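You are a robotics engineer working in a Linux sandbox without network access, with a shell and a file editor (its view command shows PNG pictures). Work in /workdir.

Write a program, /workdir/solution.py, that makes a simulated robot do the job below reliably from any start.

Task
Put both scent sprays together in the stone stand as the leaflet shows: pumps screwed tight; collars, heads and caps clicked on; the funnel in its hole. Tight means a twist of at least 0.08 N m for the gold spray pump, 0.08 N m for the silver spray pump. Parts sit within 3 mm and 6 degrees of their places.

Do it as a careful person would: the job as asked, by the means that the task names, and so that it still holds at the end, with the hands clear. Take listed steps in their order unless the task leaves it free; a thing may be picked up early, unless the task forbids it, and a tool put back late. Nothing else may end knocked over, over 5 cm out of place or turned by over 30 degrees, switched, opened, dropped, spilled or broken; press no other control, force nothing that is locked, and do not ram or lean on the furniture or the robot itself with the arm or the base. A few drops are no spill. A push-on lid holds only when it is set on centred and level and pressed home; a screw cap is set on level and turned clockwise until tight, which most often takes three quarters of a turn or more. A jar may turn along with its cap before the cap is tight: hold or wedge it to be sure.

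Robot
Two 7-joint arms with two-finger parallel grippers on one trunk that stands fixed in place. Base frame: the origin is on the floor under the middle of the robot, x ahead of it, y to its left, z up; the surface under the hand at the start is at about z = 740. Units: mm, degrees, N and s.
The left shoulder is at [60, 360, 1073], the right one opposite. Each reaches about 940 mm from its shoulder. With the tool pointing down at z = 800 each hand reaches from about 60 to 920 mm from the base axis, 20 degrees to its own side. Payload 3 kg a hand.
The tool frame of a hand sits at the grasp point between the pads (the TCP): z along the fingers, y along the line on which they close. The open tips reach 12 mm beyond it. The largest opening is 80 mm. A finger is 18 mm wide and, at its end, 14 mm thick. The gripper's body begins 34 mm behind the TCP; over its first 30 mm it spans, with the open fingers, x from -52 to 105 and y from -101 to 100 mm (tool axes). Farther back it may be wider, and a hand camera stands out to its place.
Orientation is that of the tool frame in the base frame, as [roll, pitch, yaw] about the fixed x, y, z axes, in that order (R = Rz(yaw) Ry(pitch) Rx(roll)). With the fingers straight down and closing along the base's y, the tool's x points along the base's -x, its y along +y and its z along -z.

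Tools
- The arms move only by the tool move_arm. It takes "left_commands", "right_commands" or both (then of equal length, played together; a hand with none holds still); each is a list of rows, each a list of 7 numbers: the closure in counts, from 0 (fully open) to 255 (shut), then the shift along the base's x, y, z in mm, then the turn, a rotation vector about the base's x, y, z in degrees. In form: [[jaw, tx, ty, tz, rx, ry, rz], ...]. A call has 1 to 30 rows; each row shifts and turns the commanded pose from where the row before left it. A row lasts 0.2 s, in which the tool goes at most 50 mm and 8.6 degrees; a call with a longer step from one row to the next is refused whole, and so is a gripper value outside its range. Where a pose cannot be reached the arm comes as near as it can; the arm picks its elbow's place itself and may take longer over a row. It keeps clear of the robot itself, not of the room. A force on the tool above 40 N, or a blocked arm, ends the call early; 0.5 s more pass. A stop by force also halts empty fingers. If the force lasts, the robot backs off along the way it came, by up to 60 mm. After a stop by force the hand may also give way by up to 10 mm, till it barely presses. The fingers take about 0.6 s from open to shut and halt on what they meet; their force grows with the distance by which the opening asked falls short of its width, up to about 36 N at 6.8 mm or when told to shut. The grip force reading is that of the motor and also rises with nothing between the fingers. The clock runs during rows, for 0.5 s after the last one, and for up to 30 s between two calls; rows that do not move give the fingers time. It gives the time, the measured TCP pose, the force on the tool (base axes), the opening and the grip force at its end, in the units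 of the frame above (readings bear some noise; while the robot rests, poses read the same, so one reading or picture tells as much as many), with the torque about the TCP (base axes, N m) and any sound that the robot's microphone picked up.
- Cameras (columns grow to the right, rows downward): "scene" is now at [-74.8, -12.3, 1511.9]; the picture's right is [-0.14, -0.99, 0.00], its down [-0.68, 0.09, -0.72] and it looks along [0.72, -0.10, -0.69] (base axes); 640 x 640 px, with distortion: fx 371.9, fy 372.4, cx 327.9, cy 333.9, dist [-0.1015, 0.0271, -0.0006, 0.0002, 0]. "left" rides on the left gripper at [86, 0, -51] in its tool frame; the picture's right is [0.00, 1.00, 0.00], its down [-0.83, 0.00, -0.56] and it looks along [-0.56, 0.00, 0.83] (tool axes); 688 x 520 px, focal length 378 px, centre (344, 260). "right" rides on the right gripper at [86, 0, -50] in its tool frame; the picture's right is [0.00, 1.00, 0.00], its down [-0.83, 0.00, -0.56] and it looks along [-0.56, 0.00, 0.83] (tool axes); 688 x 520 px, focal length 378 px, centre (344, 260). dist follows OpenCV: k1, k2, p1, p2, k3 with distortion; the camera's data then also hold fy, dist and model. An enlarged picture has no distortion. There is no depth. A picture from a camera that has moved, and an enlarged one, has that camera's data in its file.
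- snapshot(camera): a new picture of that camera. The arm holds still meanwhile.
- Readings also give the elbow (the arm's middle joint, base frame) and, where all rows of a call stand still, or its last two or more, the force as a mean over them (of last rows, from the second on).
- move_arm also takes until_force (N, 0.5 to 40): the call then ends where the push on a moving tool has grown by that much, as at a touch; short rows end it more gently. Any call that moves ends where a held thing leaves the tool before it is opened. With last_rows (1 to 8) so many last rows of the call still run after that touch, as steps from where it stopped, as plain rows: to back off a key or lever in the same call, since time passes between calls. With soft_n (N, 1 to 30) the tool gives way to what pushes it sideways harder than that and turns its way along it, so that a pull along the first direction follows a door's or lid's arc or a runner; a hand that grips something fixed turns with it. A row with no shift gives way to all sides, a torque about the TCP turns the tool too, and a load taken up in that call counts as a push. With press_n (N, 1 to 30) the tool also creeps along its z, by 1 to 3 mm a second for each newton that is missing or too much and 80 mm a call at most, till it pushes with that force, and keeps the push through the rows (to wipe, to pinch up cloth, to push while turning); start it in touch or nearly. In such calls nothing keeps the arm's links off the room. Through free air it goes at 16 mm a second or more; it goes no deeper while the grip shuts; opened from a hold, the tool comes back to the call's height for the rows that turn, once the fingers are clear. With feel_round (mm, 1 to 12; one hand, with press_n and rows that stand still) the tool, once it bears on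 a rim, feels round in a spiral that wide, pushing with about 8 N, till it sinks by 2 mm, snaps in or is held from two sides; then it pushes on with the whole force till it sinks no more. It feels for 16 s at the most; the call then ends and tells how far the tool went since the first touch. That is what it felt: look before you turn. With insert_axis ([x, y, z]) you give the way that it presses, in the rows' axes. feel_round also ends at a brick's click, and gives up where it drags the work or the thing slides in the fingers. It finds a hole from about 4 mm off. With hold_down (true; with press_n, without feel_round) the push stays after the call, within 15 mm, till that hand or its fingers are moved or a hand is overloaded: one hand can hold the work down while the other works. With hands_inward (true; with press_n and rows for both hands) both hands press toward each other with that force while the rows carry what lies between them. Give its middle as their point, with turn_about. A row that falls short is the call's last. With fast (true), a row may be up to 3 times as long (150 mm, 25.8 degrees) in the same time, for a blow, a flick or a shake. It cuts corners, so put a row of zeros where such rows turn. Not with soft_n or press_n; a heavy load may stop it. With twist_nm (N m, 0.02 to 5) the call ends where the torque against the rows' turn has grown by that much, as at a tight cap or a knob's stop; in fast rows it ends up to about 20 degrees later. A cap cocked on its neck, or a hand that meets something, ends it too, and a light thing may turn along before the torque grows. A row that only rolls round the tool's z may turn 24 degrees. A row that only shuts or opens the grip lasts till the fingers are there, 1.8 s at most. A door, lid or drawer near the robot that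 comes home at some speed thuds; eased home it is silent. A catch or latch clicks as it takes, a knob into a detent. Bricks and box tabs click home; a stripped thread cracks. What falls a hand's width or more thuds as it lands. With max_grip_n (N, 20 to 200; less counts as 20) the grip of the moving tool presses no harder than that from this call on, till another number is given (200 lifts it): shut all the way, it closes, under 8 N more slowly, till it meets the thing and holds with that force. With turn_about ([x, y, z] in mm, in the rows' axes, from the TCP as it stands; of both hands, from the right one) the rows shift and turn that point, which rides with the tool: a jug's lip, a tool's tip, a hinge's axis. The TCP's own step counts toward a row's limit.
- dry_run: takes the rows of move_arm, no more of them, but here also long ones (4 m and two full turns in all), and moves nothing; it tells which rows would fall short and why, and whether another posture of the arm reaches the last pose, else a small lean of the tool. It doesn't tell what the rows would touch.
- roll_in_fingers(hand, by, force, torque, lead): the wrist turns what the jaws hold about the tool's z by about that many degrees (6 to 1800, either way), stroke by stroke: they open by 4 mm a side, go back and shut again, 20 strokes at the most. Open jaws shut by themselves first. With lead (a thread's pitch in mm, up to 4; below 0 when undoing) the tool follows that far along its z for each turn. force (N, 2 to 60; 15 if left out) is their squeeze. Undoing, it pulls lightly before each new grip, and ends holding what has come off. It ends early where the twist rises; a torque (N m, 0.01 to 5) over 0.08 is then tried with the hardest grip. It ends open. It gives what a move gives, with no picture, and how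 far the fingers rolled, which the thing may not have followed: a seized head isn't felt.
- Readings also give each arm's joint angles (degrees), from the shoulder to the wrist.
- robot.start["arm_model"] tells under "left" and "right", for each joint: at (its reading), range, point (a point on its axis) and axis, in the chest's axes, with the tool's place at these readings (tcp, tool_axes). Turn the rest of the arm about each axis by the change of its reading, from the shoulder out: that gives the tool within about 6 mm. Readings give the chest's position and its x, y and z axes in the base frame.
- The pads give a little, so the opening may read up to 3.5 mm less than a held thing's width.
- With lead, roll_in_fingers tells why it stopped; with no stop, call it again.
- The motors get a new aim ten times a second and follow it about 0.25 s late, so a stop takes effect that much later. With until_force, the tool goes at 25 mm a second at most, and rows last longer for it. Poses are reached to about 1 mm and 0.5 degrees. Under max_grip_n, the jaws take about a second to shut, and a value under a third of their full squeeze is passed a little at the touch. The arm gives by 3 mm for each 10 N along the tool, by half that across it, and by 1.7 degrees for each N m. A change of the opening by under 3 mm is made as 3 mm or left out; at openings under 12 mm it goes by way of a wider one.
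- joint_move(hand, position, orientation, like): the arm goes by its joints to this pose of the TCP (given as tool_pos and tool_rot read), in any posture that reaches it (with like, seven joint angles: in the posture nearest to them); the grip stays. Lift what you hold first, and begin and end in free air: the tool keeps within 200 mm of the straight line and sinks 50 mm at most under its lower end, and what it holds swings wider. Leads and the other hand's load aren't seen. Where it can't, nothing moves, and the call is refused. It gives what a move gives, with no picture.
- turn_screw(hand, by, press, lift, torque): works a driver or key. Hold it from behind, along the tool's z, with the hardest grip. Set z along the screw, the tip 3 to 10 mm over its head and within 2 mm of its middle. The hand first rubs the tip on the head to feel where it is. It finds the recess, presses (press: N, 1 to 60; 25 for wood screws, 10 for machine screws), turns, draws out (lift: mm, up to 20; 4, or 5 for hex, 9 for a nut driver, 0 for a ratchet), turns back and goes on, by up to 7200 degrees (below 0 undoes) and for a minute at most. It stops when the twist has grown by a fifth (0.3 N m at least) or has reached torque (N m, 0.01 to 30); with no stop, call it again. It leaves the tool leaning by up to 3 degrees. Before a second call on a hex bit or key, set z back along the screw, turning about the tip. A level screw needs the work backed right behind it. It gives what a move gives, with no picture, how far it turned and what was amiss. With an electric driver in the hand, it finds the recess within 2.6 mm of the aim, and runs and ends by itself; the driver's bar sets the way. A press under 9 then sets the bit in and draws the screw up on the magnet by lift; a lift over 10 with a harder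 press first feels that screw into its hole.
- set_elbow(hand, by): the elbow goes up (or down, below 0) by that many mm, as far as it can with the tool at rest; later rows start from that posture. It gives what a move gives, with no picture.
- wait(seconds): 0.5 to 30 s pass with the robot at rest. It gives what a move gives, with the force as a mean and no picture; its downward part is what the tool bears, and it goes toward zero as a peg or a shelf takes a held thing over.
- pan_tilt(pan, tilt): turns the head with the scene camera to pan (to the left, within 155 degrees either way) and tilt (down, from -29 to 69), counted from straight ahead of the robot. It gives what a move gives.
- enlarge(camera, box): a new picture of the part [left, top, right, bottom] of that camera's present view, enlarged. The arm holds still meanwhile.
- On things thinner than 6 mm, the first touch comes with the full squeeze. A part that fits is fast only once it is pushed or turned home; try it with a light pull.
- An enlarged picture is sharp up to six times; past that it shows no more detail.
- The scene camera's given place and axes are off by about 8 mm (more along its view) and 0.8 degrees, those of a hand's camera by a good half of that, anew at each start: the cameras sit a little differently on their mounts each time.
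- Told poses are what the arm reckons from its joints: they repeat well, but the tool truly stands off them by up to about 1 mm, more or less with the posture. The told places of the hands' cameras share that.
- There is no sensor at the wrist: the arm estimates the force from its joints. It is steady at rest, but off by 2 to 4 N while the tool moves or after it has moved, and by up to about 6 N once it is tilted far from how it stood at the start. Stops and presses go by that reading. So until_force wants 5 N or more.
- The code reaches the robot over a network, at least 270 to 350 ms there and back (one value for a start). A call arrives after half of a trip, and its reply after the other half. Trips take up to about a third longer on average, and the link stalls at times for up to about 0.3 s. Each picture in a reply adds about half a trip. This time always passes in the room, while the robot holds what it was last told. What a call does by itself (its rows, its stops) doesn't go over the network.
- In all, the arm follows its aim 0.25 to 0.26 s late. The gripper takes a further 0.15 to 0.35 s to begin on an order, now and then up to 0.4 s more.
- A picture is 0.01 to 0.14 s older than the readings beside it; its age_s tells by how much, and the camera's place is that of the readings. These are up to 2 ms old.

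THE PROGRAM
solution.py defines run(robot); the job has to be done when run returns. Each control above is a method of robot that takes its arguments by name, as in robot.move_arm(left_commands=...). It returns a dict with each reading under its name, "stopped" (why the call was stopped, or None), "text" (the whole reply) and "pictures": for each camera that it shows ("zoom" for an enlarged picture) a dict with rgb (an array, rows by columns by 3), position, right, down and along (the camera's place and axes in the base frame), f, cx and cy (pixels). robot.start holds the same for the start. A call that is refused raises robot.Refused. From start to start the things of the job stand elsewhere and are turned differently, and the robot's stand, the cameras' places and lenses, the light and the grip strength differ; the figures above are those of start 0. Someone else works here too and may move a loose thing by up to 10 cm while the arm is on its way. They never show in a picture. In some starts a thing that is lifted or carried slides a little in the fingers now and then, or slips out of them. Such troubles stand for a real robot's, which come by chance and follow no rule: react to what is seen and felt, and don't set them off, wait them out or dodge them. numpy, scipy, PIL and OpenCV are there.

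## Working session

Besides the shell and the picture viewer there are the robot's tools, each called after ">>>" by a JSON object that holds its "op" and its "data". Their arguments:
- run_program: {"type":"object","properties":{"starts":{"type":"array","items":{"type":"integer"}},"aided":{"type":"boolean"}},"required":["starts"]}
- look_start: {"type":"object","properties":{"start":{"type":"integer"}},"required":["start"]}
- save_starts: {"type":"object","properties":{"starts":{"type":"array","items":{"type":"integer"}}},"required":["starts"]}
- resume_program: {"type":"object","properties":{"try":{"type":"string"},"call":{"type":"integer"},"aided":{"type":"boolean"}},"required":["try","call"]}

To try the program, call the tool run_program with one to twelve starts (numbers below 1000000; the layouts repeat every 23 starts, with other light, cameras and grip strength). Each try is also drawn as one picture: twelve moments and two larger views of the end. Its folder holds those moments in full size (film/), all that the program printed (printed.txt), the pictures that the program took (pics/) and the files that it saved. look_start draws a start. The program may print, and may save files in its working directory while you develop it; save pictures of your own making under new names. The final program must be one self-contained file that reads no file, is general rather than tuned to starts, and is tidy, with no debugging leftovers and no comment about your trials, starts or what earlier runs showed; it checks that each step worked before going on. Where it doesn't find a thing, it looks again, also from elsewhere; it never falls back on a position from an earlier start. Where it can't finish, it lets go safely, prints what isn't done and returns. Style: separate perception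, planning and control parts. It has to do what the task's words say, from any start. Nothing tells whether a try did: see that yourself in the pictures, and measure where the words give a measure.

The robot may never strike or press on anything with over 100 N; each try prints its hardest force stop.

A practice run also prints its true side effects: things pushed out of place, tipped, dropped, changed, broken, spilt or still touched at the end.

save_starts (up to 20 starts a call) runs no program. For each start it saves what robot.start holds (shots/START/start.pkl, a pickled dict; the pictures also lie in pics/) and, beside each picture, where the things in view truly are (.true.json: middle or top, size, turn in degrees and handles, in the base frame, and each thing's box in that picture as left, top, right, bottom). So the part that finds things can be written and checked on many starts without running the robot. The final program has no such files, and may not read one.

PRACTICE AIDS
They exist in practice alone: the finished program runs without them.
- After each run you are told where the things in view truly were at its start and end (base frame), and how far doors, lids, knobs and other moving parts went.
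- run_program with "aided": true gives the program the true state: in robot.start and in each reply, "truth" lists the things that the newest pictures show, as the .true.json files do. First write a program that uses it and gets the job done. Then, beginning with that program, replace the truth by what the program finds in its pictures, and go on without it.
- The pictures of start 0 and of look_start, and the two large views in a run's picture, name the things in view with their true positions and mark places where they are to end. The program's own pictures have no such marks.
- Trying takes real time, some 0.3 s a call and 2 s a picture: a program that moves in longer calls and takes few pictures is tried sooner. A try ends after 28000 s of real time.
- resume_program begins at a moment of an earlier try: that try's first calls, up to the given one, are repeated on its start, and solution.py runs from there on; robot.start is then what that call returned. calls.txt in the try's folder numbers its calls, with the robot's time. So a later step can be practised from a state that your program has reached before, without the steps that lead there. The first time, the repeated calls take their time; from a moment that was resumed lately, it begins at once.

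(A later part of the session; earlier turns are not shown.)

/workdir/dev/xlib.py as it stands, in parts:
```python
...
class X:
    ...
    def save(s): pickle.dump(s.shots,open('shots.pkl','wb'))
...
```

```bash
cd /workdir && cat src/25_find.py src/27_camera.py
```

```text
SURE = 0.36     # a fit with a score over this is believed


def colour_masks(view):
    """For each colour of the job's things, where it shows."""
    redness, yellowness = np.moveaxis(view.tint(), -1, 0)
    masks = {"gold": (yellowness > 0.22) & (redness < 0.45),
             "red": (redness > 0.25) & (yellowness < 0),
             "blue": (yellowness < -0.26) & (redness < 0.1)}
    fringe = cv2.dilate((masks["red"] | masks["blue"]).astype(np.uint8), np.ones((7, 7))) > 0
    masks["grey"] = (yellowness < -0.05) & (np.abs(redness + 0.03) < 0.1) & ~fringe
    return masks


@dataclass
class Spot:
    """A patch of one colour that no known thing explains."""
    mask: np.ndarray
    pixel: np.ndarray   # the middle of its bulk
    point: np.ndarray   # about where that is in the room
    area: float         # in square mm

    def share_in(self, outline):
        return (outline & self.mask).sum() / self.mask.sum()


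def spots_in(world, view, colour):
    """The patches of a colour that lie wholly in a picture, largest first."""
    bearers = [item for item in (world.stand, world.rack) if item.colour != colour]
    mask = colour_masks(view)[colour] & view.in_work_area() & view.without(*bearers).uncovered(3)
    _, labels, stats, centres = cv2.connectedComponentsWithStats(mask.astype(np.uint8))
    spots = []
    for label in 1 + np.argsort(-stats[1:, cv2.CC_STAT_AREA])[:20]:
        scale = view.scale_at(view.on_level(centres[label], TABLE + 10))
        area = stats[label, cv2.CC_STAT_AREA] / scale ** 2
        if area > 35 and view.contains(np.cumsum(stats[label, :4].reshape(2, 2), axis=0), 0).all():
            patch = labels == label
            width = round(scale * max(2 * math.sqrt(area), 18)) | 1
            bulk = cv2.blur(patch.astype(np.float32), (width, width), borderType=cv2.BORDER_CONSTANT)
            pixel = np.argwhere(bulk > 0.97 * bulk.max()).mean(axis=0)[::-1]
            spots.append(Spot(patch, pixel, view.on_level(pixel, TABLE + 10), area))
    return spots


def may_be(item, spot):
    """Whether a spot is of a size that this thing can show."""
    return 0.1 < spot.area / item.shape.radius ** 2 < 4.5 or item.kind is KINDS["pump"] and 80 < spot.area < 900


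def stances(world, view, item, spot):
    """The ways in which a thing may rest where a spot shows, each as a list of poses."""
    kind = item.kind
    supports = [(None, TABLE, lean) for lean in kind.leans]
    for support, top in ((world.stand, TABLE + STAND_HEIGHT), (world.rack, TABLE + RACK_HEIGHT)):
        if item.base and support.known:
            supports += [(support, top, lean) for lean in kind.leans]
            supports += [(support, top - SPOUT, 0)] * (kind is KINDS["funnel"])
    for support, level, lean in supports:
        height = apply(resting(kind, (0, 0), level, 0, lean), (0, 0, kind.hub))[2]
        x, y, _ = view.on_level(spot.pixel, height)
        if support and support.shape.pieces[0].distance(apply(inverse(support.pose), (x, y, TABLE + 10))) > 6:
            continue
        period = kind.period if lean % 180 == 0 else 360
        count = max(1, math.ceil(period / kind.turn_step))
        yield [resting(kind, (x, y), level, period * k / count, lean) for k in range(count)]


def settled(view, shape, place, step):
    """Fits the pose of a thing that rests on something."""
    lying = 20 < lean_of(place) < 160
    axes = turn([0, 0, heading(place[:3, 2])]) if lying else np.eye(3)
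    place = refined(view, shape, place, (3, 3, 0.1, 0.01, 0.01, 5), (1.6 * step, step), axes)
    return refined(view, shape, place, (2, 2, 0.3, 0.01, 1.0 if lying else 0.01, 3), (0.6 * step, 0.5, 0.35), axes)


def followed(view, shape, place, step, reach, turning):
    """Fits anew a resting thing that may be up to 'reach' off: (score, pose).

    Its height is left some play, as the hand may truly be higher or lower than it reads.
    """
    lying = 20 < lean_of(place) < 160
    axes = turn([0, 0, heading(place[:3, 2])]) if lying else np.eye(3)
    spread, reaches = (2, 2, 0.8, 0.01, 1.0 if lying else 0.01, turning), (2 * step, step + 0.2, 0.5, 0.3, 0.3)
    shifts = grid(spaced(reach, step), spaced(reach, step), [0]) @ view.camera[:3, :3].T
    rough = best_shift(view, shape, place, shifts, step)[1]
    return best_of(view, shape, [refined(view, shape, place, spread, reaches, axes, (start - place)[:3, 3])
                                 for start in (place, rough)])


def on_axis(view, part):
    """Fits a part over its seat. One picture tells its height only if it is taken to be on the seat's axis."""
    step, axes = part.kind.step / 2, turn([0, 0, heading(view.eye - part.goal[:3, 3])])
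    shifts = (grid([0], spaced(2, step), spaced(part.kind.entry, step)) + part.kind.entry / 2 * UP) @ axes.T
    places = [refined(view, part.shape, start, (0.001, 1, 3, 2, 0.05, 1), (3 * step, step, 0.5, 0.3, 0.3), axes)
              for start in (part.goal, best_shift(view, part.shape, part.goal, shifts, step)[1])]
    return best_of(view, part.shape, places)


def sight_score(view, shape, place):
    """The edge score, lowered if much of the shape is hidden."""
    return edge_score(view, shape, place) * math.sqrt(min(view.share_shown(shape, place) / 0.7, 1))


def share_coloured(view, item, place):
    """How much of a thing's outline is filled with its colour."""
    outline = view.silhouette(item.shape, place)
    return (colour_masks(view)[item.colour] & outline).sum() / (outline.sum() + 1)


def likeness(view, shape, place, spot):
    """How well a pose explains both the edges and a patch of colour, from 0 to 1, and how many edges it has."""
    explained = spot.share_in(view.silhouette(shape, place, 2))
    return sight_score(view, shape, place) * explained, len(view.edges(shape, place)[0])


def evidence(score, edge_count):
    """How much speaks for a fit: what it scores over chance counts more the more edges it has."""
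    return (score - 0.2) * edge_count ** 0.3


def recognise(world, view, items, spot):
    """Which of these things a spot shows and how it lies: (likeness, thing, pose)."""
    found, sight = [], spot.point - view.eye
    for item in items:
        step, shape, results = item.kind.step, world.whole(item), []
        options = list(stances(world, view, item, spot))
        if item.last_pose is not None and spot.share_in(view.silhouette(shape, item.last_pose)) > 0:
            options.append([item.last_pose])
        # The spot may be the thing's top alone, which shows farther off than the thing is.
        reach, nearer = 4 + 0.25 * item.shape.radius, 5 * min(math.hypot(*sight[:2]) / -sight[2], 2)
        wide = grid(spaced(reach + nearer, step) - nearer, spaced(reach, step), [0]) @ turn([0, 0, -heading(sight)])
        for poses, shifts in itertools.product(options, (step * grid((-1, 0, 1), (-1, 0, 1), [0]), wide)):
            rough = sorted((best_shift(view, shape, place, shifts, step) for place in poses), key=lambda r: -r[0])
            places = [settled(view, shape, place, step) for _, place in rough[:2]]
            results += [(*likeness(view, shape, place, spot), place) for place in places]
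        if item.base and item.base.known and spot.share_in(view.silhouette(shape, item.goal)) > 0.5:
            place = on_axis(view, item)[1]
            score, shown = likeness(view, shape, place, spot)
            results.append((1.15 * score, 2 * shown, place))
        score, shown, place = max(results, key=lambda r: evidence(*r[:2]))
        # A small shape may fit within a larger thing's patch, but it leaves the patch's corners bare.
        filled = spot.share_in(view.silhouette(shape, place))
        found.append((score > SURE, evidence(score * filled ** 2, shown), score, item, place))
    score, item, place = max(found, key=lambda r: r[:2])[2:]
    return min(score, 1.35 * weakest_way(view, world.whole(item), place)), item, place


def meeting_points(lines, fewest):
    """The points over the table at which some lines of sight (an eye and a point each) meet, the clearest first."""
    lines, found = np.reshape(lines, (-1, 2, 3)), []
    while len(lines):
        eyes, ways = lines[:, 0], lines[:, 1] - lines[:, 0]
        points = np.vstack([eyes + ways * (TABLE + z - eyes[:, 2:]) / ways[:, 2:] for z in np.arange(8, TALLEST, 4)])
        misses = np.linalg.norm(np.cross(points[:, None] - eyes, ways), axis=2) / np.linalg.norm(ways, axis=1)
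        best = (np.exp(-(misses / 12) ** 2).sum(axis=1) - np.abs(points[:, 2] - TABLE - 20) / 400).argmax()
        meeting = misses[best] < 24
        found += [points[best]] * int(meeting.sum() >= fewest)
        lines = lines[~meeting]
    return found


def hiding_places(world, part):
    """Where to look for a part: at unexplained patches of its colour and at other things, near where it last was."""
    points = meeting_points([line for colour, *line in world.glimpses if colour == part.colour], 1)
    points = [point for point in points if abs(point[1]) < WORK_AREA[1, 1] - 130]   # not at the next furniture
    points += [other.hub for other in world.loose()]
    for bearer in (world.stand, world.rack):
        if bearer.known and bearer.colour == part.colour:
            points += list(apply(bearer.pose, grid((-60, -20, 20, 65), [0], [bearer.top - TABLE + 18])))
    last = part.pose if part.known else part.last_pose
    if last is not None:
        points.sort(key=lambda point: math.dist(point, apply(last, part.kind.hub * UP)))
    return [point for k, point in enumerate(points) if all(math.dist(point, other) > 30 for other in points[:k])]


def is_clear(world, item, place):
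    """Whether a pose keeps a part out of the table, and its bulk out of the sprays as far as they are built."""
    low, high, width = item.kind.zones[0]
    bulk = apply(place, np.vstack([ring(width / 2, low), ring(width / 2, high)]))
    built = [other for other in world.with_riders(world.stand)[1:] if other.known and other is not item]
    gaps = [piece.distance(apply(inverse(other.pose), bulk)).min() for other in built for piece in other.shape.pieces]
    return apply(place, item.shape.corners)[:, 2].min() > TABLE - 4 and min(gaps, default=0) > -1.4


def any_stance(world, views, item, point):
    """Finds a thing near a point, however it is propped, from two pictures: (score, pose)."""
    kind, shape, step, rough = item.kind, item.shape, item.kind.step, []
    steepest = 100 if kind is KINDS["flacon"] else 180  # with its faint neck hidden, it would fit upside down, too
    across = grid(spaced(20, step), spaced(20, step), [0]) @ views[0].camera[:3, :3].T
    for lean in range(0, steepest + 1, 10):
        period = max(360 * math.sin(math.radians(lean)), kind.period)
        for yaw in np.linspace(0, 360, 1 + int(period / kind.turn_step), endpoint=False):
            rotation = turn([0, 0, yaw]) @ turn([0, lean, 0])
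            first, place = best_shift(views[0], shape, pose(point, rotation) @ pose(-kind.hub * UP), across, step)
            sight = apply(place, kind.hub * UP) - views[0].eye
            along = spaced(24, step)[:, None] * sight / np.linalg.norm(sight)
            second, place = best_shift(views[1], shape, place, along, step)
            rough.append((first + second, place))
    starts, found = [(1, place) for _, place in sorted(rough, key=lambda r: -r[0])[:10]], []
    if item.known:
        starts.append((1.2, item.pose))     # where it is believed to be counts a little more
    for weight, place in starts:
        sightings = [(view, shape, functools.partial(nudged, place)) for view in views]
        place = nudged(place, fit(sightings, 6 * [6], (2 * step, 1.5 * step, step, 0.6, 0.35)))
        possible = (lean_of(place) <= steepest and is_clear(world, item, place)
                    and max(share_coloured(view, item, place) for view in views) > 0.1)
        found.append((possible * weight * min(sight_score(view, shape, place) for view in views), place))
    return max(found, key=lambda r: r[0])


def find_leaflet(view):
    """The leaflet stands at the back of the table and faces the robot: (score, pose)."""
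    shifts = grid(spaced(160, 8), spaced(280, 8), [0])
    rough = [best_shift(view, LEAFLET, pose((930, y, TABLE), turn([0, 0, yaw])), shifts, 8)
             for y in (-100, 100) for yaw in spaced(24, 3)]
    places = [refined(view, LEAFLET, place, (10, 10, 0.5, 0.05, 0.05, 3), (12, 8, 5, 3))
              for _, place in sorted(rough, key=lambda r: -r[0])[:4]]
    return max(((edge_score(view, LEAFLET, place, 1.5), place) for place in places), key=lambda r: r[0])


class Camera:
    """A hand's camera. What it finds goes into the world."""

    def __init__(self, arm, world):
        self.arm, self.world = arm, world
        self.lens = arm.robot.start["pictures"][arm.side]
        axes = Rotation.from_matrix(np.column_stack([self.lens[key] for key in ("right", "down", "along")]))
        self.mount = inverse(arm.pose) @ pose(self.lens["position"], axes.as_matrix())
        self.table_tint = (0, 0)

    def picture(self, points=None):
        """The whole picture, or the part of it that shows these points, enlarged."""
        if points is None:
            return self.arm.robot.snapshot(camera=self.arm.side)["pictures"][self.arm.side]
        wide = View(self.lens, self.arm.pose @ self.mount)
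        pixels = wide.project(points)
        size = wide.size * np.clip((np.ptp(pixels, axis=0) / wide.size).max(), 1 / 6, 0.9)
        corner = np.clip((pixels.min(axis=0) + pixels.max(axis=0) - size) / 2, 0, wide.size - size)
        box = [int(value) for value in (*corner, *(corner + size))]
        return self.arm.robot.enlarge(camera=self.arm.side, box=box)["pictures"]["zoom"]

    def view(self, points=None):
        covers = self.arm.hand() + self.world.known()
        return View(self.picture(points), self.arm.pose @ self.mount, covers, self.table_tint)

    def view_of(self, points, margin):
        corners = grid(*zip(np.min(points, axis=0) - margin, np.max(points, axis=0) + margin))
        return self.view((corners + np.mean(corners, axis=0) * 0.2) / 1.2)

    def view_of_seat(self, part):
        """A close view of a part together with its seat and the top of what bears that."""
        around = ring(36, STAND_HEIGHT - part.seat[2]) if part.base is self.world.stand else ring(24, 45 - part.seat[2])
        return self.view_of(np.vstack([apply(part.pose, part.shape.corners), apply(part.goal, around)]), 6)

    def calibrate(self):
        """Learns from the open fingers where the camera truly sits. Tells whether that worked."""
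        wide = View(self.picture(), self.mount)
        marks = finger_marks(self.arm.opening).points
        close_ups = [View(self.picture(apply(self.arm.pose, grid((-14, 14), (y - 14, y + 14), (-22, 14)))), self.mount)
                     for y in (marks[:, 1].min() + 17, marks[:, 1].max() - 17)]
        mount, score = camera_mount(wide, close_ups, self.arm.opening)
        if score > 0.55:
            self.mount = mount
        return score > 0.55

    def overview(self):
        """A look from high up, which also shows the table's colour and the leaflet."""
        view, leaflet = self.view(), self.world.leaflet
        if self.world.leaflet_evidence < 2.8:   # where only a corner shows, a drawing on it may pass for its edge
            score, place = find_leaflet(view.without(leaflet))
            weight = evidence(score, len(view.without(leaflet).edges(LEAFLET, place)[0]))
            if score > 0.55 and weight > self.world.leaflet_evidence:
                leaflet.put(place)
                view.covers[leaflet], self.world.leaflet_evidence = place, weight
        view.table_tint = (0, 0)
        self.table_tint = view.table_tint = np.median(view.tint()[view.in_work_area() & view.uncovered()], axis=0)
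        return view

    def scan(self, view):
        """Forgets the things that a wide view shows to be gone, and looks for all that are missing."""
        for item in self.world.known():
            if item.carrier is None and item.colour and self.is_gone(view, item):
                view = view.without(*self.world.with_riders(item))
                item.lose()
        for colour in ("red", "blue", "gold", "grey"):
            for spot in spots_in(self.world, view, colour)[:8]:
                if self.identify(colour, spot):
                    view.covers.update({item: item.pose for item in self.world.known()})
                else:
                    self.world.glimpses.append((colour, view.eye, spot.point))

    def is_gone(self, view, item):
        view = view.without(*self.world.with_riders(item))
        if view.share_shown(item.shape, item.pose, 3) < 0.75 or view.scale_at(item.hub) < 0.8:
            return False
        return share_coloured(view, item, item.pose) < 0.08 or edge_score(view, item.shape, item.pose, 2.5) < 0.25

    def can_see(self, item):
        view = View(self.lens, self.arm.pose @ self.mount, self.arm.hand() + self.world.known())
        return view.without(item).share_shown(item.shape, item.pose) > 0.25

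    def identify(self, colour, spot):
        """Takes a close look at a spot and tells whether it is one of the missing things."""
        missing = [item for item in self.world.items if item.colour == colour and item.offset is None]
        radii = [item.shape.radius for item in missing if may_be(item, spot)]
        if not radii:
            return False
        view = self.view_of([spot.point], 0.9 * max(radii) + 28)
        spots = [other for other in spots_in(self.world, view, colour)
                 if math.dist(other.point, spot.point) < 25 and other.area > spot.area / 3]
        if not spots:
            return False
        items = [item for item in missing if may_be(item, spot) or may_be(item, spots[0])]
        score, item, place = recognise(self.world, view, items, spots[0])
        if score > SURE:
            item.found_at(place)
            if item.last_pose is None and 0 in item.kind.leans and lean_of(place) > 20:
                item.lose()     # half hidden, a standing thing may seem to lie: a second look decides
        return score > SURE

    def sort_out(self, views, colour, near):
        """Makes out the parts of a heap in two close views. Those in it may all have moved."""
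        heap = [part for part in self.world.loose() if math.dist(part.hub, near) < 40]
        views = [view.without(*heap) for view in views]
        lines = [(view.eye, spot.point) for view in views for spot in spots_in(self.world, view, colour)]
        points = [point for point in meeting_points(lines, 2) if math.dist(point, near) < 60]
        point = min(points or [near], key=lambda point: math.dist(point, near))
        parts, made_out = heap + [part for part in self.world.parts if part.offset is None], []
        for score, place, part in sorted(((*any_stance(self.world, views, part, point), part) for part in parts),
                                         key=lambda r: -r[0]):
            if score > SURE and not any(other.contains(apply(place, part.kind.hub * UP)) for other in made_out):
                part.found_at(place)
                part.in_heap = True
                made_out.append(part)

    def track(self, item, view=None):
        """Measures a resting thing anew. Gives how far it was off, or None if it isn't there."""
        shape, step = self.world.whole(item), item.kind.step
        view = (view or self.view_of(apply(item.pose, shape.corners), 12)).without(*self.world.with_riders(item))
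        score, place = followed(view, shape, item.pose, step / 2, 4 * step, 4)
        if score < SURE:
            return None
        before = item.hub
        item.put(place, item.carrier)
        return math.dist(before, item.hub)

    def track_seat(self, part, view):
        """Measures a part's seat anew, in a close view. Tells whether it is still there."""
        stand = self.world.stand
        group = [item for item in self.world.with_riders(stand) if item is not part]
        # A flacon has play in its pocket, and what sits on it shows more clearly than its glass.
        nearest = [stand] if part.base is stand else [item for item in group if item.carrier is part.base]
        found = False
        for shown, reach in ((group, 4), (nearest or [part.base], 1.2)):
            goal = part.goal
            shape = joined([(item.shape, inverse(goal) @ item.pose) for item in shown])
            level = goal if found else pose((TABLE - stand.pose[2, 3]) * UP) @ goal
            score, place = followed(view.without(*shown), shape, level, 0.4, reach, 0.5 if stand in shown else 0.01)
            if score > SURE:
                stand.put(place @ inverse(goal) @ stand.pose)
                view, found = view.with_moved(*group), True
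        return found and max(score, edge_score(view.without(part.base), part.base.shape, part.base.pose, 0.8)) > SURE

    def measure_held(self, part, view, leeway=24):
        """Measures how a part lies between the fingers, where it may have slid, or turned by up to 'leeway'."""
        view, axes, step = view.without(part), self.arm.pose[:3, :3], part.kind.step / 2
        across = np.cross(part.hub - view.eye, axes[:, 1])
        shifts = spaced(10, step)[:, None] * across / np.linalg.norm(across)
        turned = [self.arm.pose @ pose(rotation=turn([0, angle, 0])) @ part.offset
                  for angle in spaced(leeway, 100 * step / part.shape.radius)]
        rough = sorted(((*best_shift(view, part.shape, place, shifts, step), place) for place in turned),
                       key=lambda r: -r[0])
        spread, reaches = (2, 0.2, 2, 1.5, min(leeway / 2, 3), 0.3), (2 * step, step, step, 0.5, 0.3, 0.3)
        places = [refined(view, part.shape, place, spread, reaches, axes, (start - place)[:3, 3])
                  for _, start, place in [(0, part.pose, part.pose)] + rough[:5]]
        score, place = best_of(view, part.shape, places)
        if score > SURE:
            part.put(place, self.arm)
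        return score > SURE

    def measure_seated(self, part, view):
        """Measures a part that should be on its seat, or on the way down to it."""
        score, place = on_axis(view.without(part), part)
        if score > SURE:
            part.put(place, part.base)
        return score > SURE
```

```bash
cd /workdir && cat > tmp/pm.py <<'E'
import sys,glob
from PIL import Image,ImageDraw
run,cols,w=sys.argv[1],int(sys.argv[2]),int(sys.argv[3])
fs=[glob.glob(f'/workdir/runs/{run}/pics/{int(k):03d}_*.png')[0] for k in sys.argv[4].split(',')]
h=w*520//688
M=Image.new('RGB',(cols*w,-(-len(fs)//cols)*h))
for i,f in enumerate(fs):
    im=Image.open(f).convert('RGB').resize((w,h)); ImageDraw.Draw(im).text((3,3),f.split('/')[-1],fill='red'); M.paste(im,(i%cols*w,i//cols*h))
M.save('/workdir/tmp/m.png')
E
python3 tmp/pm.py 051_start122 5 340 542,552,558,559,560,561,571,602,608,611,614,617,622,625,628,632,638,641,644,650,651,653,692,701,702,706,713,715,717,723
```

```text
(no output)
```

View /workdir/tmp/m.png

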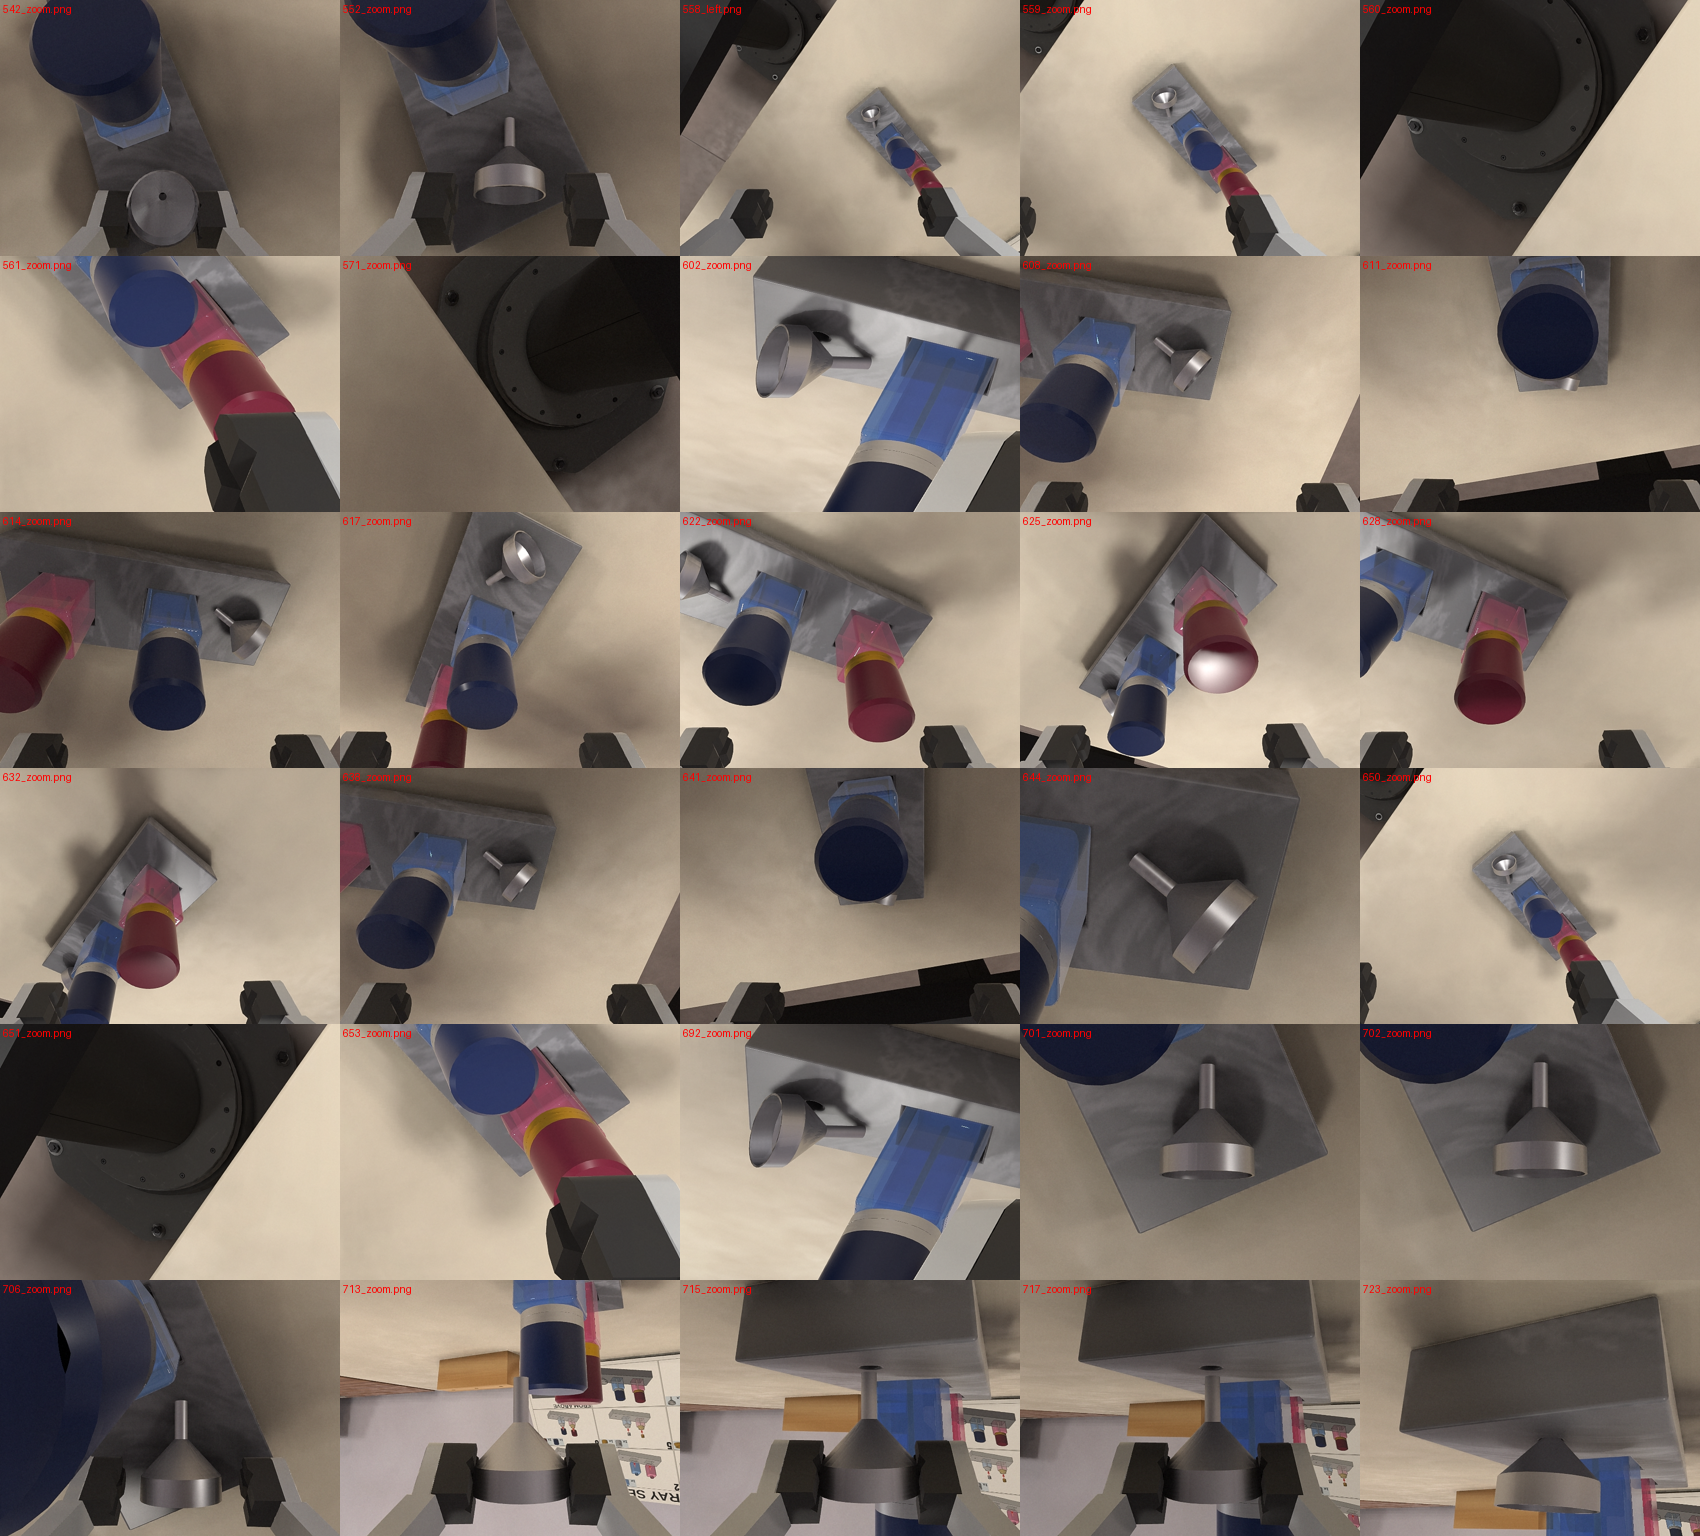

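```bash
cd /workdir && cat src/30_plan.py
```

```text
# =============================================================================
# 3. Planning
# =============================================================================
# Six numbers give a hand's pose: x, y, z, yaw, tilt and bank. At yaw 0 the camera is on the robot's
# side; a tilt over 0 lowers the camera. The bank is the slope of the line on which the fingers close.

DOWN = np.diag([-1.0, 1.0, -1.0])
YAWS = np.arange(0.0, 360.0, 15.0)
FINGER_SKIN, PALM_SKIN = skin(FINGER.pieces, 4.5), skin(HAND_BODY, 11)
BALL = 62 * np.vstack([ring(0.7, -0.7, 8), ring(0.97, -0.25, 12), -UP])
EYE = np.array([86.0, 0.0, -51.0])
REST, REST_JOINTS = np.array([380.0, 520, 1050, 10, 0, 0]), [-27, -33, 0, 154, 0, 59, -17]


class Setback(Exception):
    """A step didn't go as planned; the job goes on from what is seen next."""


def hand_axes(yaw, tilt, bank=0.0):
    angles = np.stack(np.broadcast_arrays(-tilt, bank, yaw), axis=-1)
    return Rotation.from_euler("yxz", angles, degrees=True).as_matrix() @ DOWN


def hand_pose(spec):
    return pose(spec[:3], hand_axes(*spec[3:]))


def raised(spec, by):
    return spec + (0, 0, by, 0, 0, 0)


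def unbanked(spec):
    return spec * (1, 1, 1, 1, 1, 0)


def difference(specs, other):
    change = specs - other
    change[..., 3:] = wrapped(change[..., 3:])
    return change


class Reach:
    """What an arm can reach, roughly. Only a dry run tells for sure."""

    def __init__(self, side):
        self.sign = 1 if side == "left" else -1
        self.shoulder = np.array([60.0, 360.0 * self.sign, 1073.0])
        self.rest = self.on_side(REST)

    def on_side(self, spec):
        """A pose given for the left hand, mirrored for the right one."""
        return self.unwound(spec * (1, self.sign, 1, self.sign, 1, self.sign))

    def twist(self, specs):
        """How far the last joint is from the middle of its range."""
        bearing = np.degrees(np.arctan2(specs[..., 1] - self.shoulder[1], specs[..., 0] - self.shoulder[0]))
        return wrapped(specs[..., 3] - bearing + 45 * self.sign), bearing - 45 * self.sign

    def unwound(self, specs):
        """The same poses, with yaws between which the last joint can turn."""
        specs = np.array(specs, float)
        specs[..., 3] = sum(self.twist(specs))
        return specs

    def joints(self, specs):
        """The places of the hand's root and of the wrist."""
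        along = hand_axes(*specs.T[3:])[:, :, 2]
        root = specs[:, :3] - 207 * along
        inward = self.shoulder - root
        inward -= along * (inward * along).sum(axis=1, keepdims=True)
        return root, root + 88 * inward / np.linalg.norm(inward, axis=1, keepdims=True)

    def effort(self, specs):
        """A cost that grows as the arm nears the end of its reach, of a joint's range or a straight wrist."""
        span = self.joints(specs)[1] - self.shoulder
        stretch, twist = np.linalg.norm(span, axis=1), np.abs(self.twist(specs)[0])
        outward = span[:, :2] / np.linalg.norm(span[:, :2], axis=1, keepdims=True)
        along = hand_axes(*specs.T[3:])[:, :, 2]
        forearm_dip = 12 + np.degrees(np.arccos(np.minimum((393 ** 2 + stretch ** 2 - 327 ** 2) / (786 * stretch), 1))
                                      - np.arcsin(span[:, 2] / stretch))
        bend = np.degrees(np.arctan2(-along[:, 2], (along[:, :2] * outward).sum(axis=1))) - forearm_dip
        cost = twist / 300 + sum(np.maximum(excess, 0) ** 2
                                 for excess in ((stretch - 560) / 90, (twist - 90) / 45, (20 - bend) / 12))
        return np.where((stretch < 712) & (stretch > 300) & (twist < 152) & (bend > -15), cost, np.inf)

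    def underside(self, specs):
        """Points on the underside of the wrist and the forearm."""
        root, wrist = self.joints(specs)
        centres = [(2 * root + specs[:, :3]) / 3 + (0, 0, 12), root, wrist]
        centres += [wrist + share * (self.shoulder - wrist) for share in (0.1, 0.2)]
        return np.concatenate([centre[:, None] + BALL for centre in centres], axis=1)


class Relief:
    """The height of the things over each point of the table, with margins of three widths round them."""

    CELL, ORIGIN, CELLS = 2.0, np.array([150.0, -800.0]), (520, 800)

    def __init__(self, things, exact=()):
        heights, exact_heights = self.heights(things), self.heights(exact)
        self.tight, self.safe, self.roomy = (
            np.maximum(cv2.dilate(heights, cv2.getStructuringElement(cv2.MORPH_ELLIPSE, (cells, cells))), exact_heights)
            for cells in (3, 7, 17))

    def heights(self, things):
        heights = np.full(self.CELLS, TABLE, np.float32)
        for piece, place in [(piece, thing.pose) for thing in things for piece in thing.shape.pieces]:
            corners = self.cells(apply(place, piece.corners))
            cells = grid(*[np.arange(max(low - 1, 0), min(high + 2, count))
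                           for low, high, count in zip(corners.min(axis=0), corners.max(axis=0), self.CELLS)])
            normals = piece.planes[:, :3] @ place[:3, :3].T
            outside = (self.ORIGIN + (cells + 0.5) * self.CELL - place[:2, 3]) @ normals[:, :2].T + piece.planes[:, 3]
            outside -= np.linalg.norm(normals[:, :2], axis=1)
            upward = normals[:, 2] > -1e-3
            limits = place[2, 3] - outside / np.where(upward, np.maximum(normals[:, 2], 1e-3), normals[:, 2])
            top, bottom = limits[:, upward].min(axis=1), limits[:, ~upward].max(axis=1)
            index = tuple(cells[top > bottom].astype(int).T)
            highest = apply(place, piece.corners)[:, 2].max()
            heights[index] = np.maximum(heights[index], np.minimum(top[top > bottom], highest))
        return heights

    def cells(self, points):
        return np.clip(((points[..., :2] - self.ORIGIN) / self.CELL).astype(int), 0, np.array(self.CELLS) - 1)

    def gap(self, points, heights):
        """How high the lowest of each set of points is over one of the three maps."""
        cells = self.cells(points)
        return (points[..., 2] - heights[cells[..., 0], cells[..., 1]]).min(axis=-1)

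    def room_at(self, points):
        """How far the points are from the nearest thing, seen from above."""
        room = self.CELL * cv2.distanceTransform((self.tight <= TABLE).astype(np.uint8), cv2.DIST_L2, 3)
        return room[tuple(self.cells(points).T)]

    def free_places(self, count):
        """Places on the table that are far from all things and lie between the arms."""
        places = grid(np.arange(360, 740, 20), spaced(340, 20))
        rooms = self.room_at(places)
        merit = np.where(rooms > 60, np.minimum(rooms, 130) - np.linalg.norm(places - (500, 0), axis=1) / 5, -np.inf)
        chosen = []
        while len(chosen) < count and np.isfinite(merit.max()):
            chosen.append(places[merit.argmax()])
            merit[np.linalg.norm(places - chosen[-1], axis=1) < 90] = -np.inf
        return chosen


def in_room(specs, points):
    """Points of the tool frame, in the room, for each of several hand poses."""
    return points @ hand_axes(*specs.T[3:]).swapaxes(1, 2) + specs[:, None, :3]


def finger_skins(opening):
    return np.vstack([apply(place, FINGER_SKIN) for place in finger_poses(opening)])


@dataclass
class Grip:
    """How a part lies in the hand."""
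    origin: np.ndarray  # the part's origin in the tool frame
    slant: float        # the hand's tilt when the part is upright
    width: float
    cost: float = 0.0
    spin: float = 0.0   # how far a square part is turned against the hand
    rough: bool = False     # round the part's hub, whichever way it lies

    @classmethod
    def of_held(cls, part, width):
        axis, side = part.offset[:3, 2], part.offset[:3, 1]
        slant = math.degrees(math.atan2(-axis[0], -axis[2]))
        spin = heading(turn([0, -slant, 0]) @ DOWN @ side) if part.kind.period else 0
        return cls(part.offset[:3, 3], slant, width, spin=wrapped(spin, 90))

    def specs(self, facings):
        """The hand's poses that put the part as the facings say."""
        yaw, tilt = facings[:, 3] - self.spin, wrapped(self.slant - facings[:, 4])
        return np.column_stack([facings[:, :3] - hand_axes(yaw, tilt) @ self.origin, yaw, tilt, facings[:, 5]])


def facings_of(kind, place, yaws=YAWS):
    """The ways for a hand to face a part, in rows of: its origin, the yaw, its lean that way, the bank, a cost."""
    axis = place[:3, 2]
    if 20 < lean_of(place) < 160:
        yaws = heading(axis) + np.array([0.0, 180.0])
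    elif kind.period:
        yaws = heading(place[:3, 0]) + np.arange(0.0, 360.0, kind.period)
    leans = np.degrees(np.arctan2(axis[0] * np.cos(np.radians(yaws)) + axis[1] * np.sin(np.radians(yaws)), axis[2]))
    return np.column_stack([np.tile(place[:3, 3], (len(yaws), 1)), yaws, leans, np.zeros((len(yaws), 2))])


def banked(facings):
    """The same facings for a hand that may lean sideways, to get into a nook. The part tips as it is gripped."""
    return np.vstack([facings + (0, 0, 0, 0, 0, bank, abs(bank) / 6) for bank in spaced(18, 6)])


def facing_near(kind, place, yaw):
    facings = facings_of(kind, place, np.array([yaw]))
    return facings[[np.abs(wrapped(facings[:, 3] - yaw)).argmin()]]


@functools.cache
def grips_of(kind):
    """All grips in which the pads bear well on a part and nothing else of the hand touches it."""
    grips, surface = [], skin(kind.shape.pieces, 3.5)
    for (low, high, width), slant in itertools.product(kind.zones, spaced(172.5, 7.5)):
        axes = turn([0, -slant, 0]) @ DOWN
        pads = grid((0, 3, -3, 5.5, -5.5, 6.5, -6.5), [0], np.arange(low - 4.25, high + 8, max(1.5, (high - low) / 8)))
        origins = PAD_MIDDLE * UP - pads @ axes
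        line = (np.linspace(low, high, 40)[:, None] * UP) @ axes + origins[:, None] - PAD_MIDDLE * UP
        borne = (np.abs(line).max(axis=2) < PAD_HALF - 0.7).mean(axis=1) * (high - low)
        best = min(high - low, 2 * PAD_HALF - 1.4)
        for pad, origin, length in zip(pads, origins, borne):
            points = surface @ axes + origin
            at_finger = np.column_stack([points[:, 0], np.abs(points[:, 1]) - width / 2 - 2.4, points[:, 2]])
            if (length > 0.5 * best and all(piece.distance(at_finger).min() > 1.8 for piece in FINGER.pieces)
                    and all(piece.distance(points).min() > 4 for piece in HAND_BODY)):
                cost = 3 * max(1 - length / best, 0) + abs(pad[0]) / 4 + abs(pad[2] - high + PAD_HALF) / 40
                grips.append(Grip(origin, slant, width, cost + 3 * (high - low < 6)))
    return grips


def pinches_of(part, step):
    """Rough grips round a part's hub and the facings for them, some degrees apart, where no proper grip has room."""
    width = 1.4 * part.kind.zones[0][2]
    grips = [Grip(PAD_MIDDLE * UP - lift * UP @ hand_axes(0, tilt), tilt, width, lift / 3, rough=True)
             for tilt in spaced(45, step) for lift in (0, 2.5, 5)]
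    surface = apply(part.pose, skin(part.shape.pieces, 2)) - part.hub
    facings = []
    for yaw in np.arange(0, 360, step):
        points = surface @ turn([0, 0, yaw])
        across = 2 * np.abs(points[np.abs(points[:, 0]) < PAD_HALF + 1, 1]).max()
        endwise = (part.pose[:3, 2] @ turn([0, 0, yaw]))[1] ** 2    # a finger would slip into an open end
        if across < width and not (part.kind is KINDS["cap"] and endwise > 0.4):
            facings.append([*part.hub, yaw, 0, 0, 8 * across / width + 12 * endwise - 5])
    return grips, np.reshape(facings, (-1, 7))


@dataclass
class Move:
    """One way to take a part somewhere. 'start' is None if it is held already, 'end' if it stays."""
    arm: object
    grip: Grip
    start: np.ndarray
    end: np.ndarray
    aim: str    # "seat", "stopover", "away" in a rough grip, or "out" of a nook

    def grip_pose(self, part):
        """The hand's pose for this grip, with the part where it was last seen."""
        yaw, _, bank = self.start[3:]
        facing = [*part.hub, yaw, 0] if self.grip.rough else facing_near(part.kind, part.pose, yaw)[0, :5]
        return self.grip.specs(np.array([[*facing, bank]]))[0]


ASIDE = ("stopover", "away")
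ANYWHERE = ("seat", *ASIDE)


class Planner:
    SPREAD, LET_GO, CLEARANCE = 15.0, 9.0, 16.0

    def __init__(self, world, arms):
        self.world, self.arms = world, arms
        self.shunned = {arm: [] for arm in arms}    # poses from which a step has failed
        self.laid = {part: [] for part in world.parts}  # where each part's axis pointed whenever it was put down

    def relief(self, part=None):
        """The things in the way of a hand that works on a part. Its own flacon needs no margin."""
        others = [item for item in self.world.known() if item is not part]
        own = self.world.with_riders(part.base) if part and part.base.base else []
        return Relief([item for item in others if item not in own], [item for item in others if item in own])

    def crowding(self, relief, specs, opening, target, spare):
        """The cost of hand poses that are near to things, or from which a target can't be seen."""
        cost = np.full(len(specs), np.inf)
        fingers = in_room(specs, finger_skins(opening + 2 * spare))
        free = np.flatnonzero(relief.gap(fingers, relief.tight) > 1.2 + spare)
        palm = in_room(specs[free], PALM_SKIN)
        near = np.minimum(relief.gap(fingers[free], relief.roomy), relief.gap(palm, relief.roomy) - 8) < 0
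        eyes = in_room(specs[free], EYE[None])
        sight = eyes + np.linspace(0, 0.9, 21)[:, None] * (target[free, None] - eyes)
        cost[free] = near + 1.5 * sum(relief.gap(line, relief.tight) < 0 for line in (sight, sight[:, :16]))
        cost[free[relief.gap(palm, relief.safe) < 2 + spare]] = np.inf
        return cost

    def cheapest_pose(self, relief, grip, facings, opening, focus, barred, spare=0.0):
        """For each arm, the cost of its best pose with this grip, and that pose."""
        specs = grip.specs(facings)
        usable = np.abs(specs[:, 4]) < 63
        specs, facings = specs[usable], facings[usable]
        best = {arm: (np.inf, None) for arm in barred}
        if not len(specs):
            return best
        costs = facings[:, 6] + (specs[:, 4] / 30) ** 2
        costs += self.crowding(relief, specs, opening, facings[:, :3] + focus * UP, spare)
        for arm in barred:
            total = costs + arm.reach.effort(specs) + np.linalg.norm(arm.reach.unwound(specs) - arm.spec, axis=1) / 1500
            total[relief.gap(arm.reach.underside(specs), relief.roomy) < 0] = np.inf
            for spec, cost in [(spec, np.inf) for spec in barred[arm]] + [(spec, 2) for spec in self.shunned[arm]]:
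                total[(np.abs(difference(specs, spec)) < (30, 30, 30, 20, 10, 5)).all(axis=1)] += cost
            best[arm] = total.min(), arm.reach.unwound(specs[total.argmin()])
        return best

    def cheapest_move(self, part, aim, grips, starts, ends, barred):
        """The best of these grips, from one of the first facings to one of the second.

        'barred' holds the arms to choose from, each with the poses that it is known not to reach.
        """
        kind, relief = part.kind, self.relief(part)
        sides = [facings for facings in (starts, ends) if facings is not None]

        def bound(grip):
            return grip.cost + sum((f[:, 6] + (wrapped(grip.slant - f[:, 4]) / 30) ** 2).min() for f in sides)

        best_cost, best = 30.0, None
        for grip in sorted(grips, key=bound):
            if bound(grip) + 0.5 > best_cost:
                break
            picks = places = {arm: (0.0, None) for arm in barred}
            if starts is not None:
                picks = self.cheapest_pose(relief, grip, starts, grip.width + self.SPREAD, kind.hub, barred)
            if ends is not None and min(cost for cost, _ in picks.values()) < np.inf:
                places = self.cheapest_pose(relief, grip, ends, grip.width + self.LET_GO, kind.entry, barred,
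                                            spare=-1.0 if starts is None else 1.0)
            for arm in barred:
                cost = grip.cost + picks[arm][0] + places[arm][0]
                if cost < best_cost:
                    best_cost, best = cost, Move(arm, grip, picks[arm][1], places[arm][1], aim)
        return best

    def stopovers(self, part):
        """Facings for a part at free places, from which it gets to its seat more easily."""
        kind, rows = part.kind, []
        seat_arms = [arm for arm in self.arms if math.dist(arm.reach.shoulder[:2], part.goal[:2, 3]) < 790] or self.arms
        leans = {lean: lean / 30 for lean in kind.leans if lean != 180}
        leans.update({105: 5.0, 20: 2.0} if 0 in leans else {105: 5.0})
        for place, (lean, cost) in itertools.product(self.relief(part).free_places(4), leans.items()):
            if lean < max(lean_of(part.pose), min(leans)) + 20:
                for yaw in YAWS:
                    next_grip = np.array([[*place, TABLE + 20, *((yaw, -min(lean, 45)) if lean > 20 else (0, 0)), 0]])
                    onward = min(arm.reach.effort(next_grip)[0] for arm in seat_arms)
                    axis, origin = resting(kind, place, TABLE, yaw, lean)[:3, 2:].T
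                    if lean > 20:   # laying it down has led nowhere so far, least of all the same way round
                        onward += sum(2 + 2 * max(axis @ earlier, 0) for earlier in self.laid[part][-3:])
                    rows += [[*origin, yaw, lean, 0, cost + onward], [*origin, yaw + 180, -lean, 0, cost + onward]]
        rows = np.array(rows).reshape(-1, 7)
        return rows[np.isfinite(rows[:, 6])]

    def options(self, part):
        """What may be done with a part, best first: the aim, the grips, and the facings to start and end with."""
        kind, held = part.kind, part.carrier in self.arms
        grips = [Grip.of_held(part, part.carrier.opening + 1)] if held else grips_of(kind)
        starts = None if held else facings_of(kind, part.pose)
        if part.carrier is part.base and kind.fastening == "screw":
            # The hand turns about the part's axis, and its tips stay clear of the flacon all the way down.
            grips = [grip for grip in grips if grip.slant == 0 and abs(grip.origin[0]) < 0.1]
            starts = facings_of(kind, part.goal @ pose(-3 * UP))
        if part.carrier is part.base:
            yield "seat", grips, starts, None
            return
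        yield "seat", grips, starts, facings_of(kind, part.goal @ pose(kind.landing * UP))
        stopovers = self.stopovers(part)
        yield "stopover", grips, starts, stopovers
        if not held:
            height, places = part.hub[2] - part.bottom + TABLE, self.relief(part).free_places(4)
            ends = np.array([[*place, height, yaw, 0, 0, 0] for place in places for yaw in YAWS])
            yield "away", *pinches_of(part, 15), ends
            yield "out", grips, banked(starts), stopovers
            pinches, starts = pinches_of(part, 7.5)
            yield "out", pinches, banked(starts), ends

    def lookouts_at(self, position):
        """The arm that gets to a position most easily, and two poses there that look down from different sides."""
        specs = grid(*np.reshape(position, (3, 1)), YAWS, (0, 15, 30), [0])
        costs = {arm: arm.reach.effort(specs) + (specs[:, 4] / 30) ** 2 for arm in self.arms}
        arm = min(costs, key=lambda arm: costs[arm].min())
        if np.isinf(costs[arm].min()):
            raise Setback("a place to look at is out of reach")
        first = specs[costs[arm].argmin()]
        apart = np.minimum(np.abs(difference(specs, first)[:, 3]), 75)
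        return arm, first, specs[(costs[arm] - apart / 8).argmin()]

    def boxed_in(self):
        """The parts that can't be gripped properly any more once the steps before them are done."""
        future, found = Planner(World(), self.arms), []
        for item, twin in zip(self.world.items, future.world.items):
            twin.offset = item.pose if item.known else None
        for part, twin in zip(self.world.parts, future.world.parts):
            if twin.known and twin.base.known and not future.plan(twin, ("seat", "stopover")):
                found.append(part)
            twin.carrier, twin.offset = twin.base, pose(twin.seat)
        return found

    def hindrance(self, part):
        """The nearest loose part beside this one that can be moved aside, or None. A tall one hinders from afar."""
        gaps = {other: math.dist(other.hub[:2], part.hub[:2]) for other in self.world.loose() if other is not part}
        near = [other for other in gaps if gaps[other] < (130 if other.top > part.hub[2] + 25 else 60)]
        movable = (other for other in sorted(near, key=gaps.get) if other.base.known and self.plan(other, ASIDE))
        return next(movable, None)

    def drag(self, part):
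        """A move in which the shut fingertips, set on a low part, draw it into the open; or None."""
        relief, corners = self.relief(part), apply(part.pose, part.shape.corners)
        if part.carrier is not None or part.top - part.bottom > 70:
            return None
        facings = grid(*corners[corners[:, 2] > part.top - 0.8].mean(axis=0)[:, None], YAWS, [0], [0], [0])
        shifts, barred = ring(40, 0, 24), {arm: [] for arm in self.arms}
        rooms = relief.room_at(part.hub + shifts) + relief.room_at(part.hub + shifts / 3)
        best_cost, best = np.inf, None
        for x, tilt in [(x, 0) for x in spaced(6, 3)] + [(math.copysign(7, tilt), tilt) for tilt in (-30, -15, 15, 30)]:
            grip = Grip(np.array([x, 0, FINGER_END]), tilt, 0)
            for arm, (cost, start) in self.cheapest_pose(relief, grip, facings, 0, 0, barred).items():
                ends = start + np.hstack([shifts, 0 * shifts])
                costs = cost + abs(x) / 4 + arm.reach.effort(ends) - rooms / 4
                costs += sum(self.crowding(relief, specs, 0, specs[:, :3], 0) for specs in ((start + ends) / 2, ends))
                if costs.min() < best_cost:
                    best_cost, best = costs.min(), Move(arm, grip, start, ends[costs.argmin()], "away")
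        return best

    def plan(self, part, aims):
        """The next move for a part, or None."""
        barred = {arm: [] for arm in ([part.carrier] if part.carrier in self.arms else self.arms)}
        for aim, grips, starts, ends in self.options(part):
            possible = aim in aims and all(facings is None or len(facings) for facings in (starts, ends))
            for _ in range(25 * possible):
                move = self.cheapest_move(part, aim, grips, starts, ends, barred)
                if move is None:
                    break
                out_of_reach = self.first_out_of_reach(part, move)
                if out_of_reach is None:
                    return move
                barred[move.arm].append(out_of_reach)
        return None

    def first_out_of_reach(self, part, move):
        """Tries a move in a dry run. Gives its start or its end, if the arm wouldn't get there."""
        arm, way = move.arm, [move.arm.spec]
        other = next(one for one in self.arms if one is not arm)
        load = apply(part.offset, part.shape.corners) if part.carrier is arm else None
        for spec, hover in ((move.start, 55), (move.end, part.kind.free + 14)):
            if spec is not None:
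                leeway = (0, 0, 0, 0, math.copysign(3, spec[4]), 0)
                way += [*self.route(arm, way[-1], raised(spec, hover), part, load), spec + leeway, spec]
                if not arm.can_follow(way[1:], other):
                    return spec
                load = apply(inverse(hand_pose(spec)) @ part.pose, part.shape.corners) if spec is move.start else None
        return None

    def route(self, arm, start, goal, part=None, load=None):
        """A way through free air for a hand that may carry a part (as points in the tool frame): up and across."""
        relief = Relief([item for item in self.world.known() if load is None or item is not part])
        goal = arm.reach.unwound(goal)
        specs = np.linspace(start, goal, 2 + int(np.linalg.norm((goal - start) * (1, 1, 0, 2, 2, 2)) / 10))
        specs[:, 2] = TABLE
        points = np.vstack([finger_skins(arm.opening), finger_skins(45), PALM_SKIN,
                            finger_skins(80) if load is None else load])
        # What is missing may stand anywhere.
        heights = np.maximum(relief.roomy, TABLE + TALLEST * (not all(item.known for item in self.world.parts)))
        level = TABLE + self.CLEARANCE - min(relief.gap(in_room(specs, points), heights).min(),
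                                             relief.gap(arm.reach.underside(specs), heights).min())
        return [raised(spec, max(level - spec[2], 0)) for spec in (start, goal)]
```

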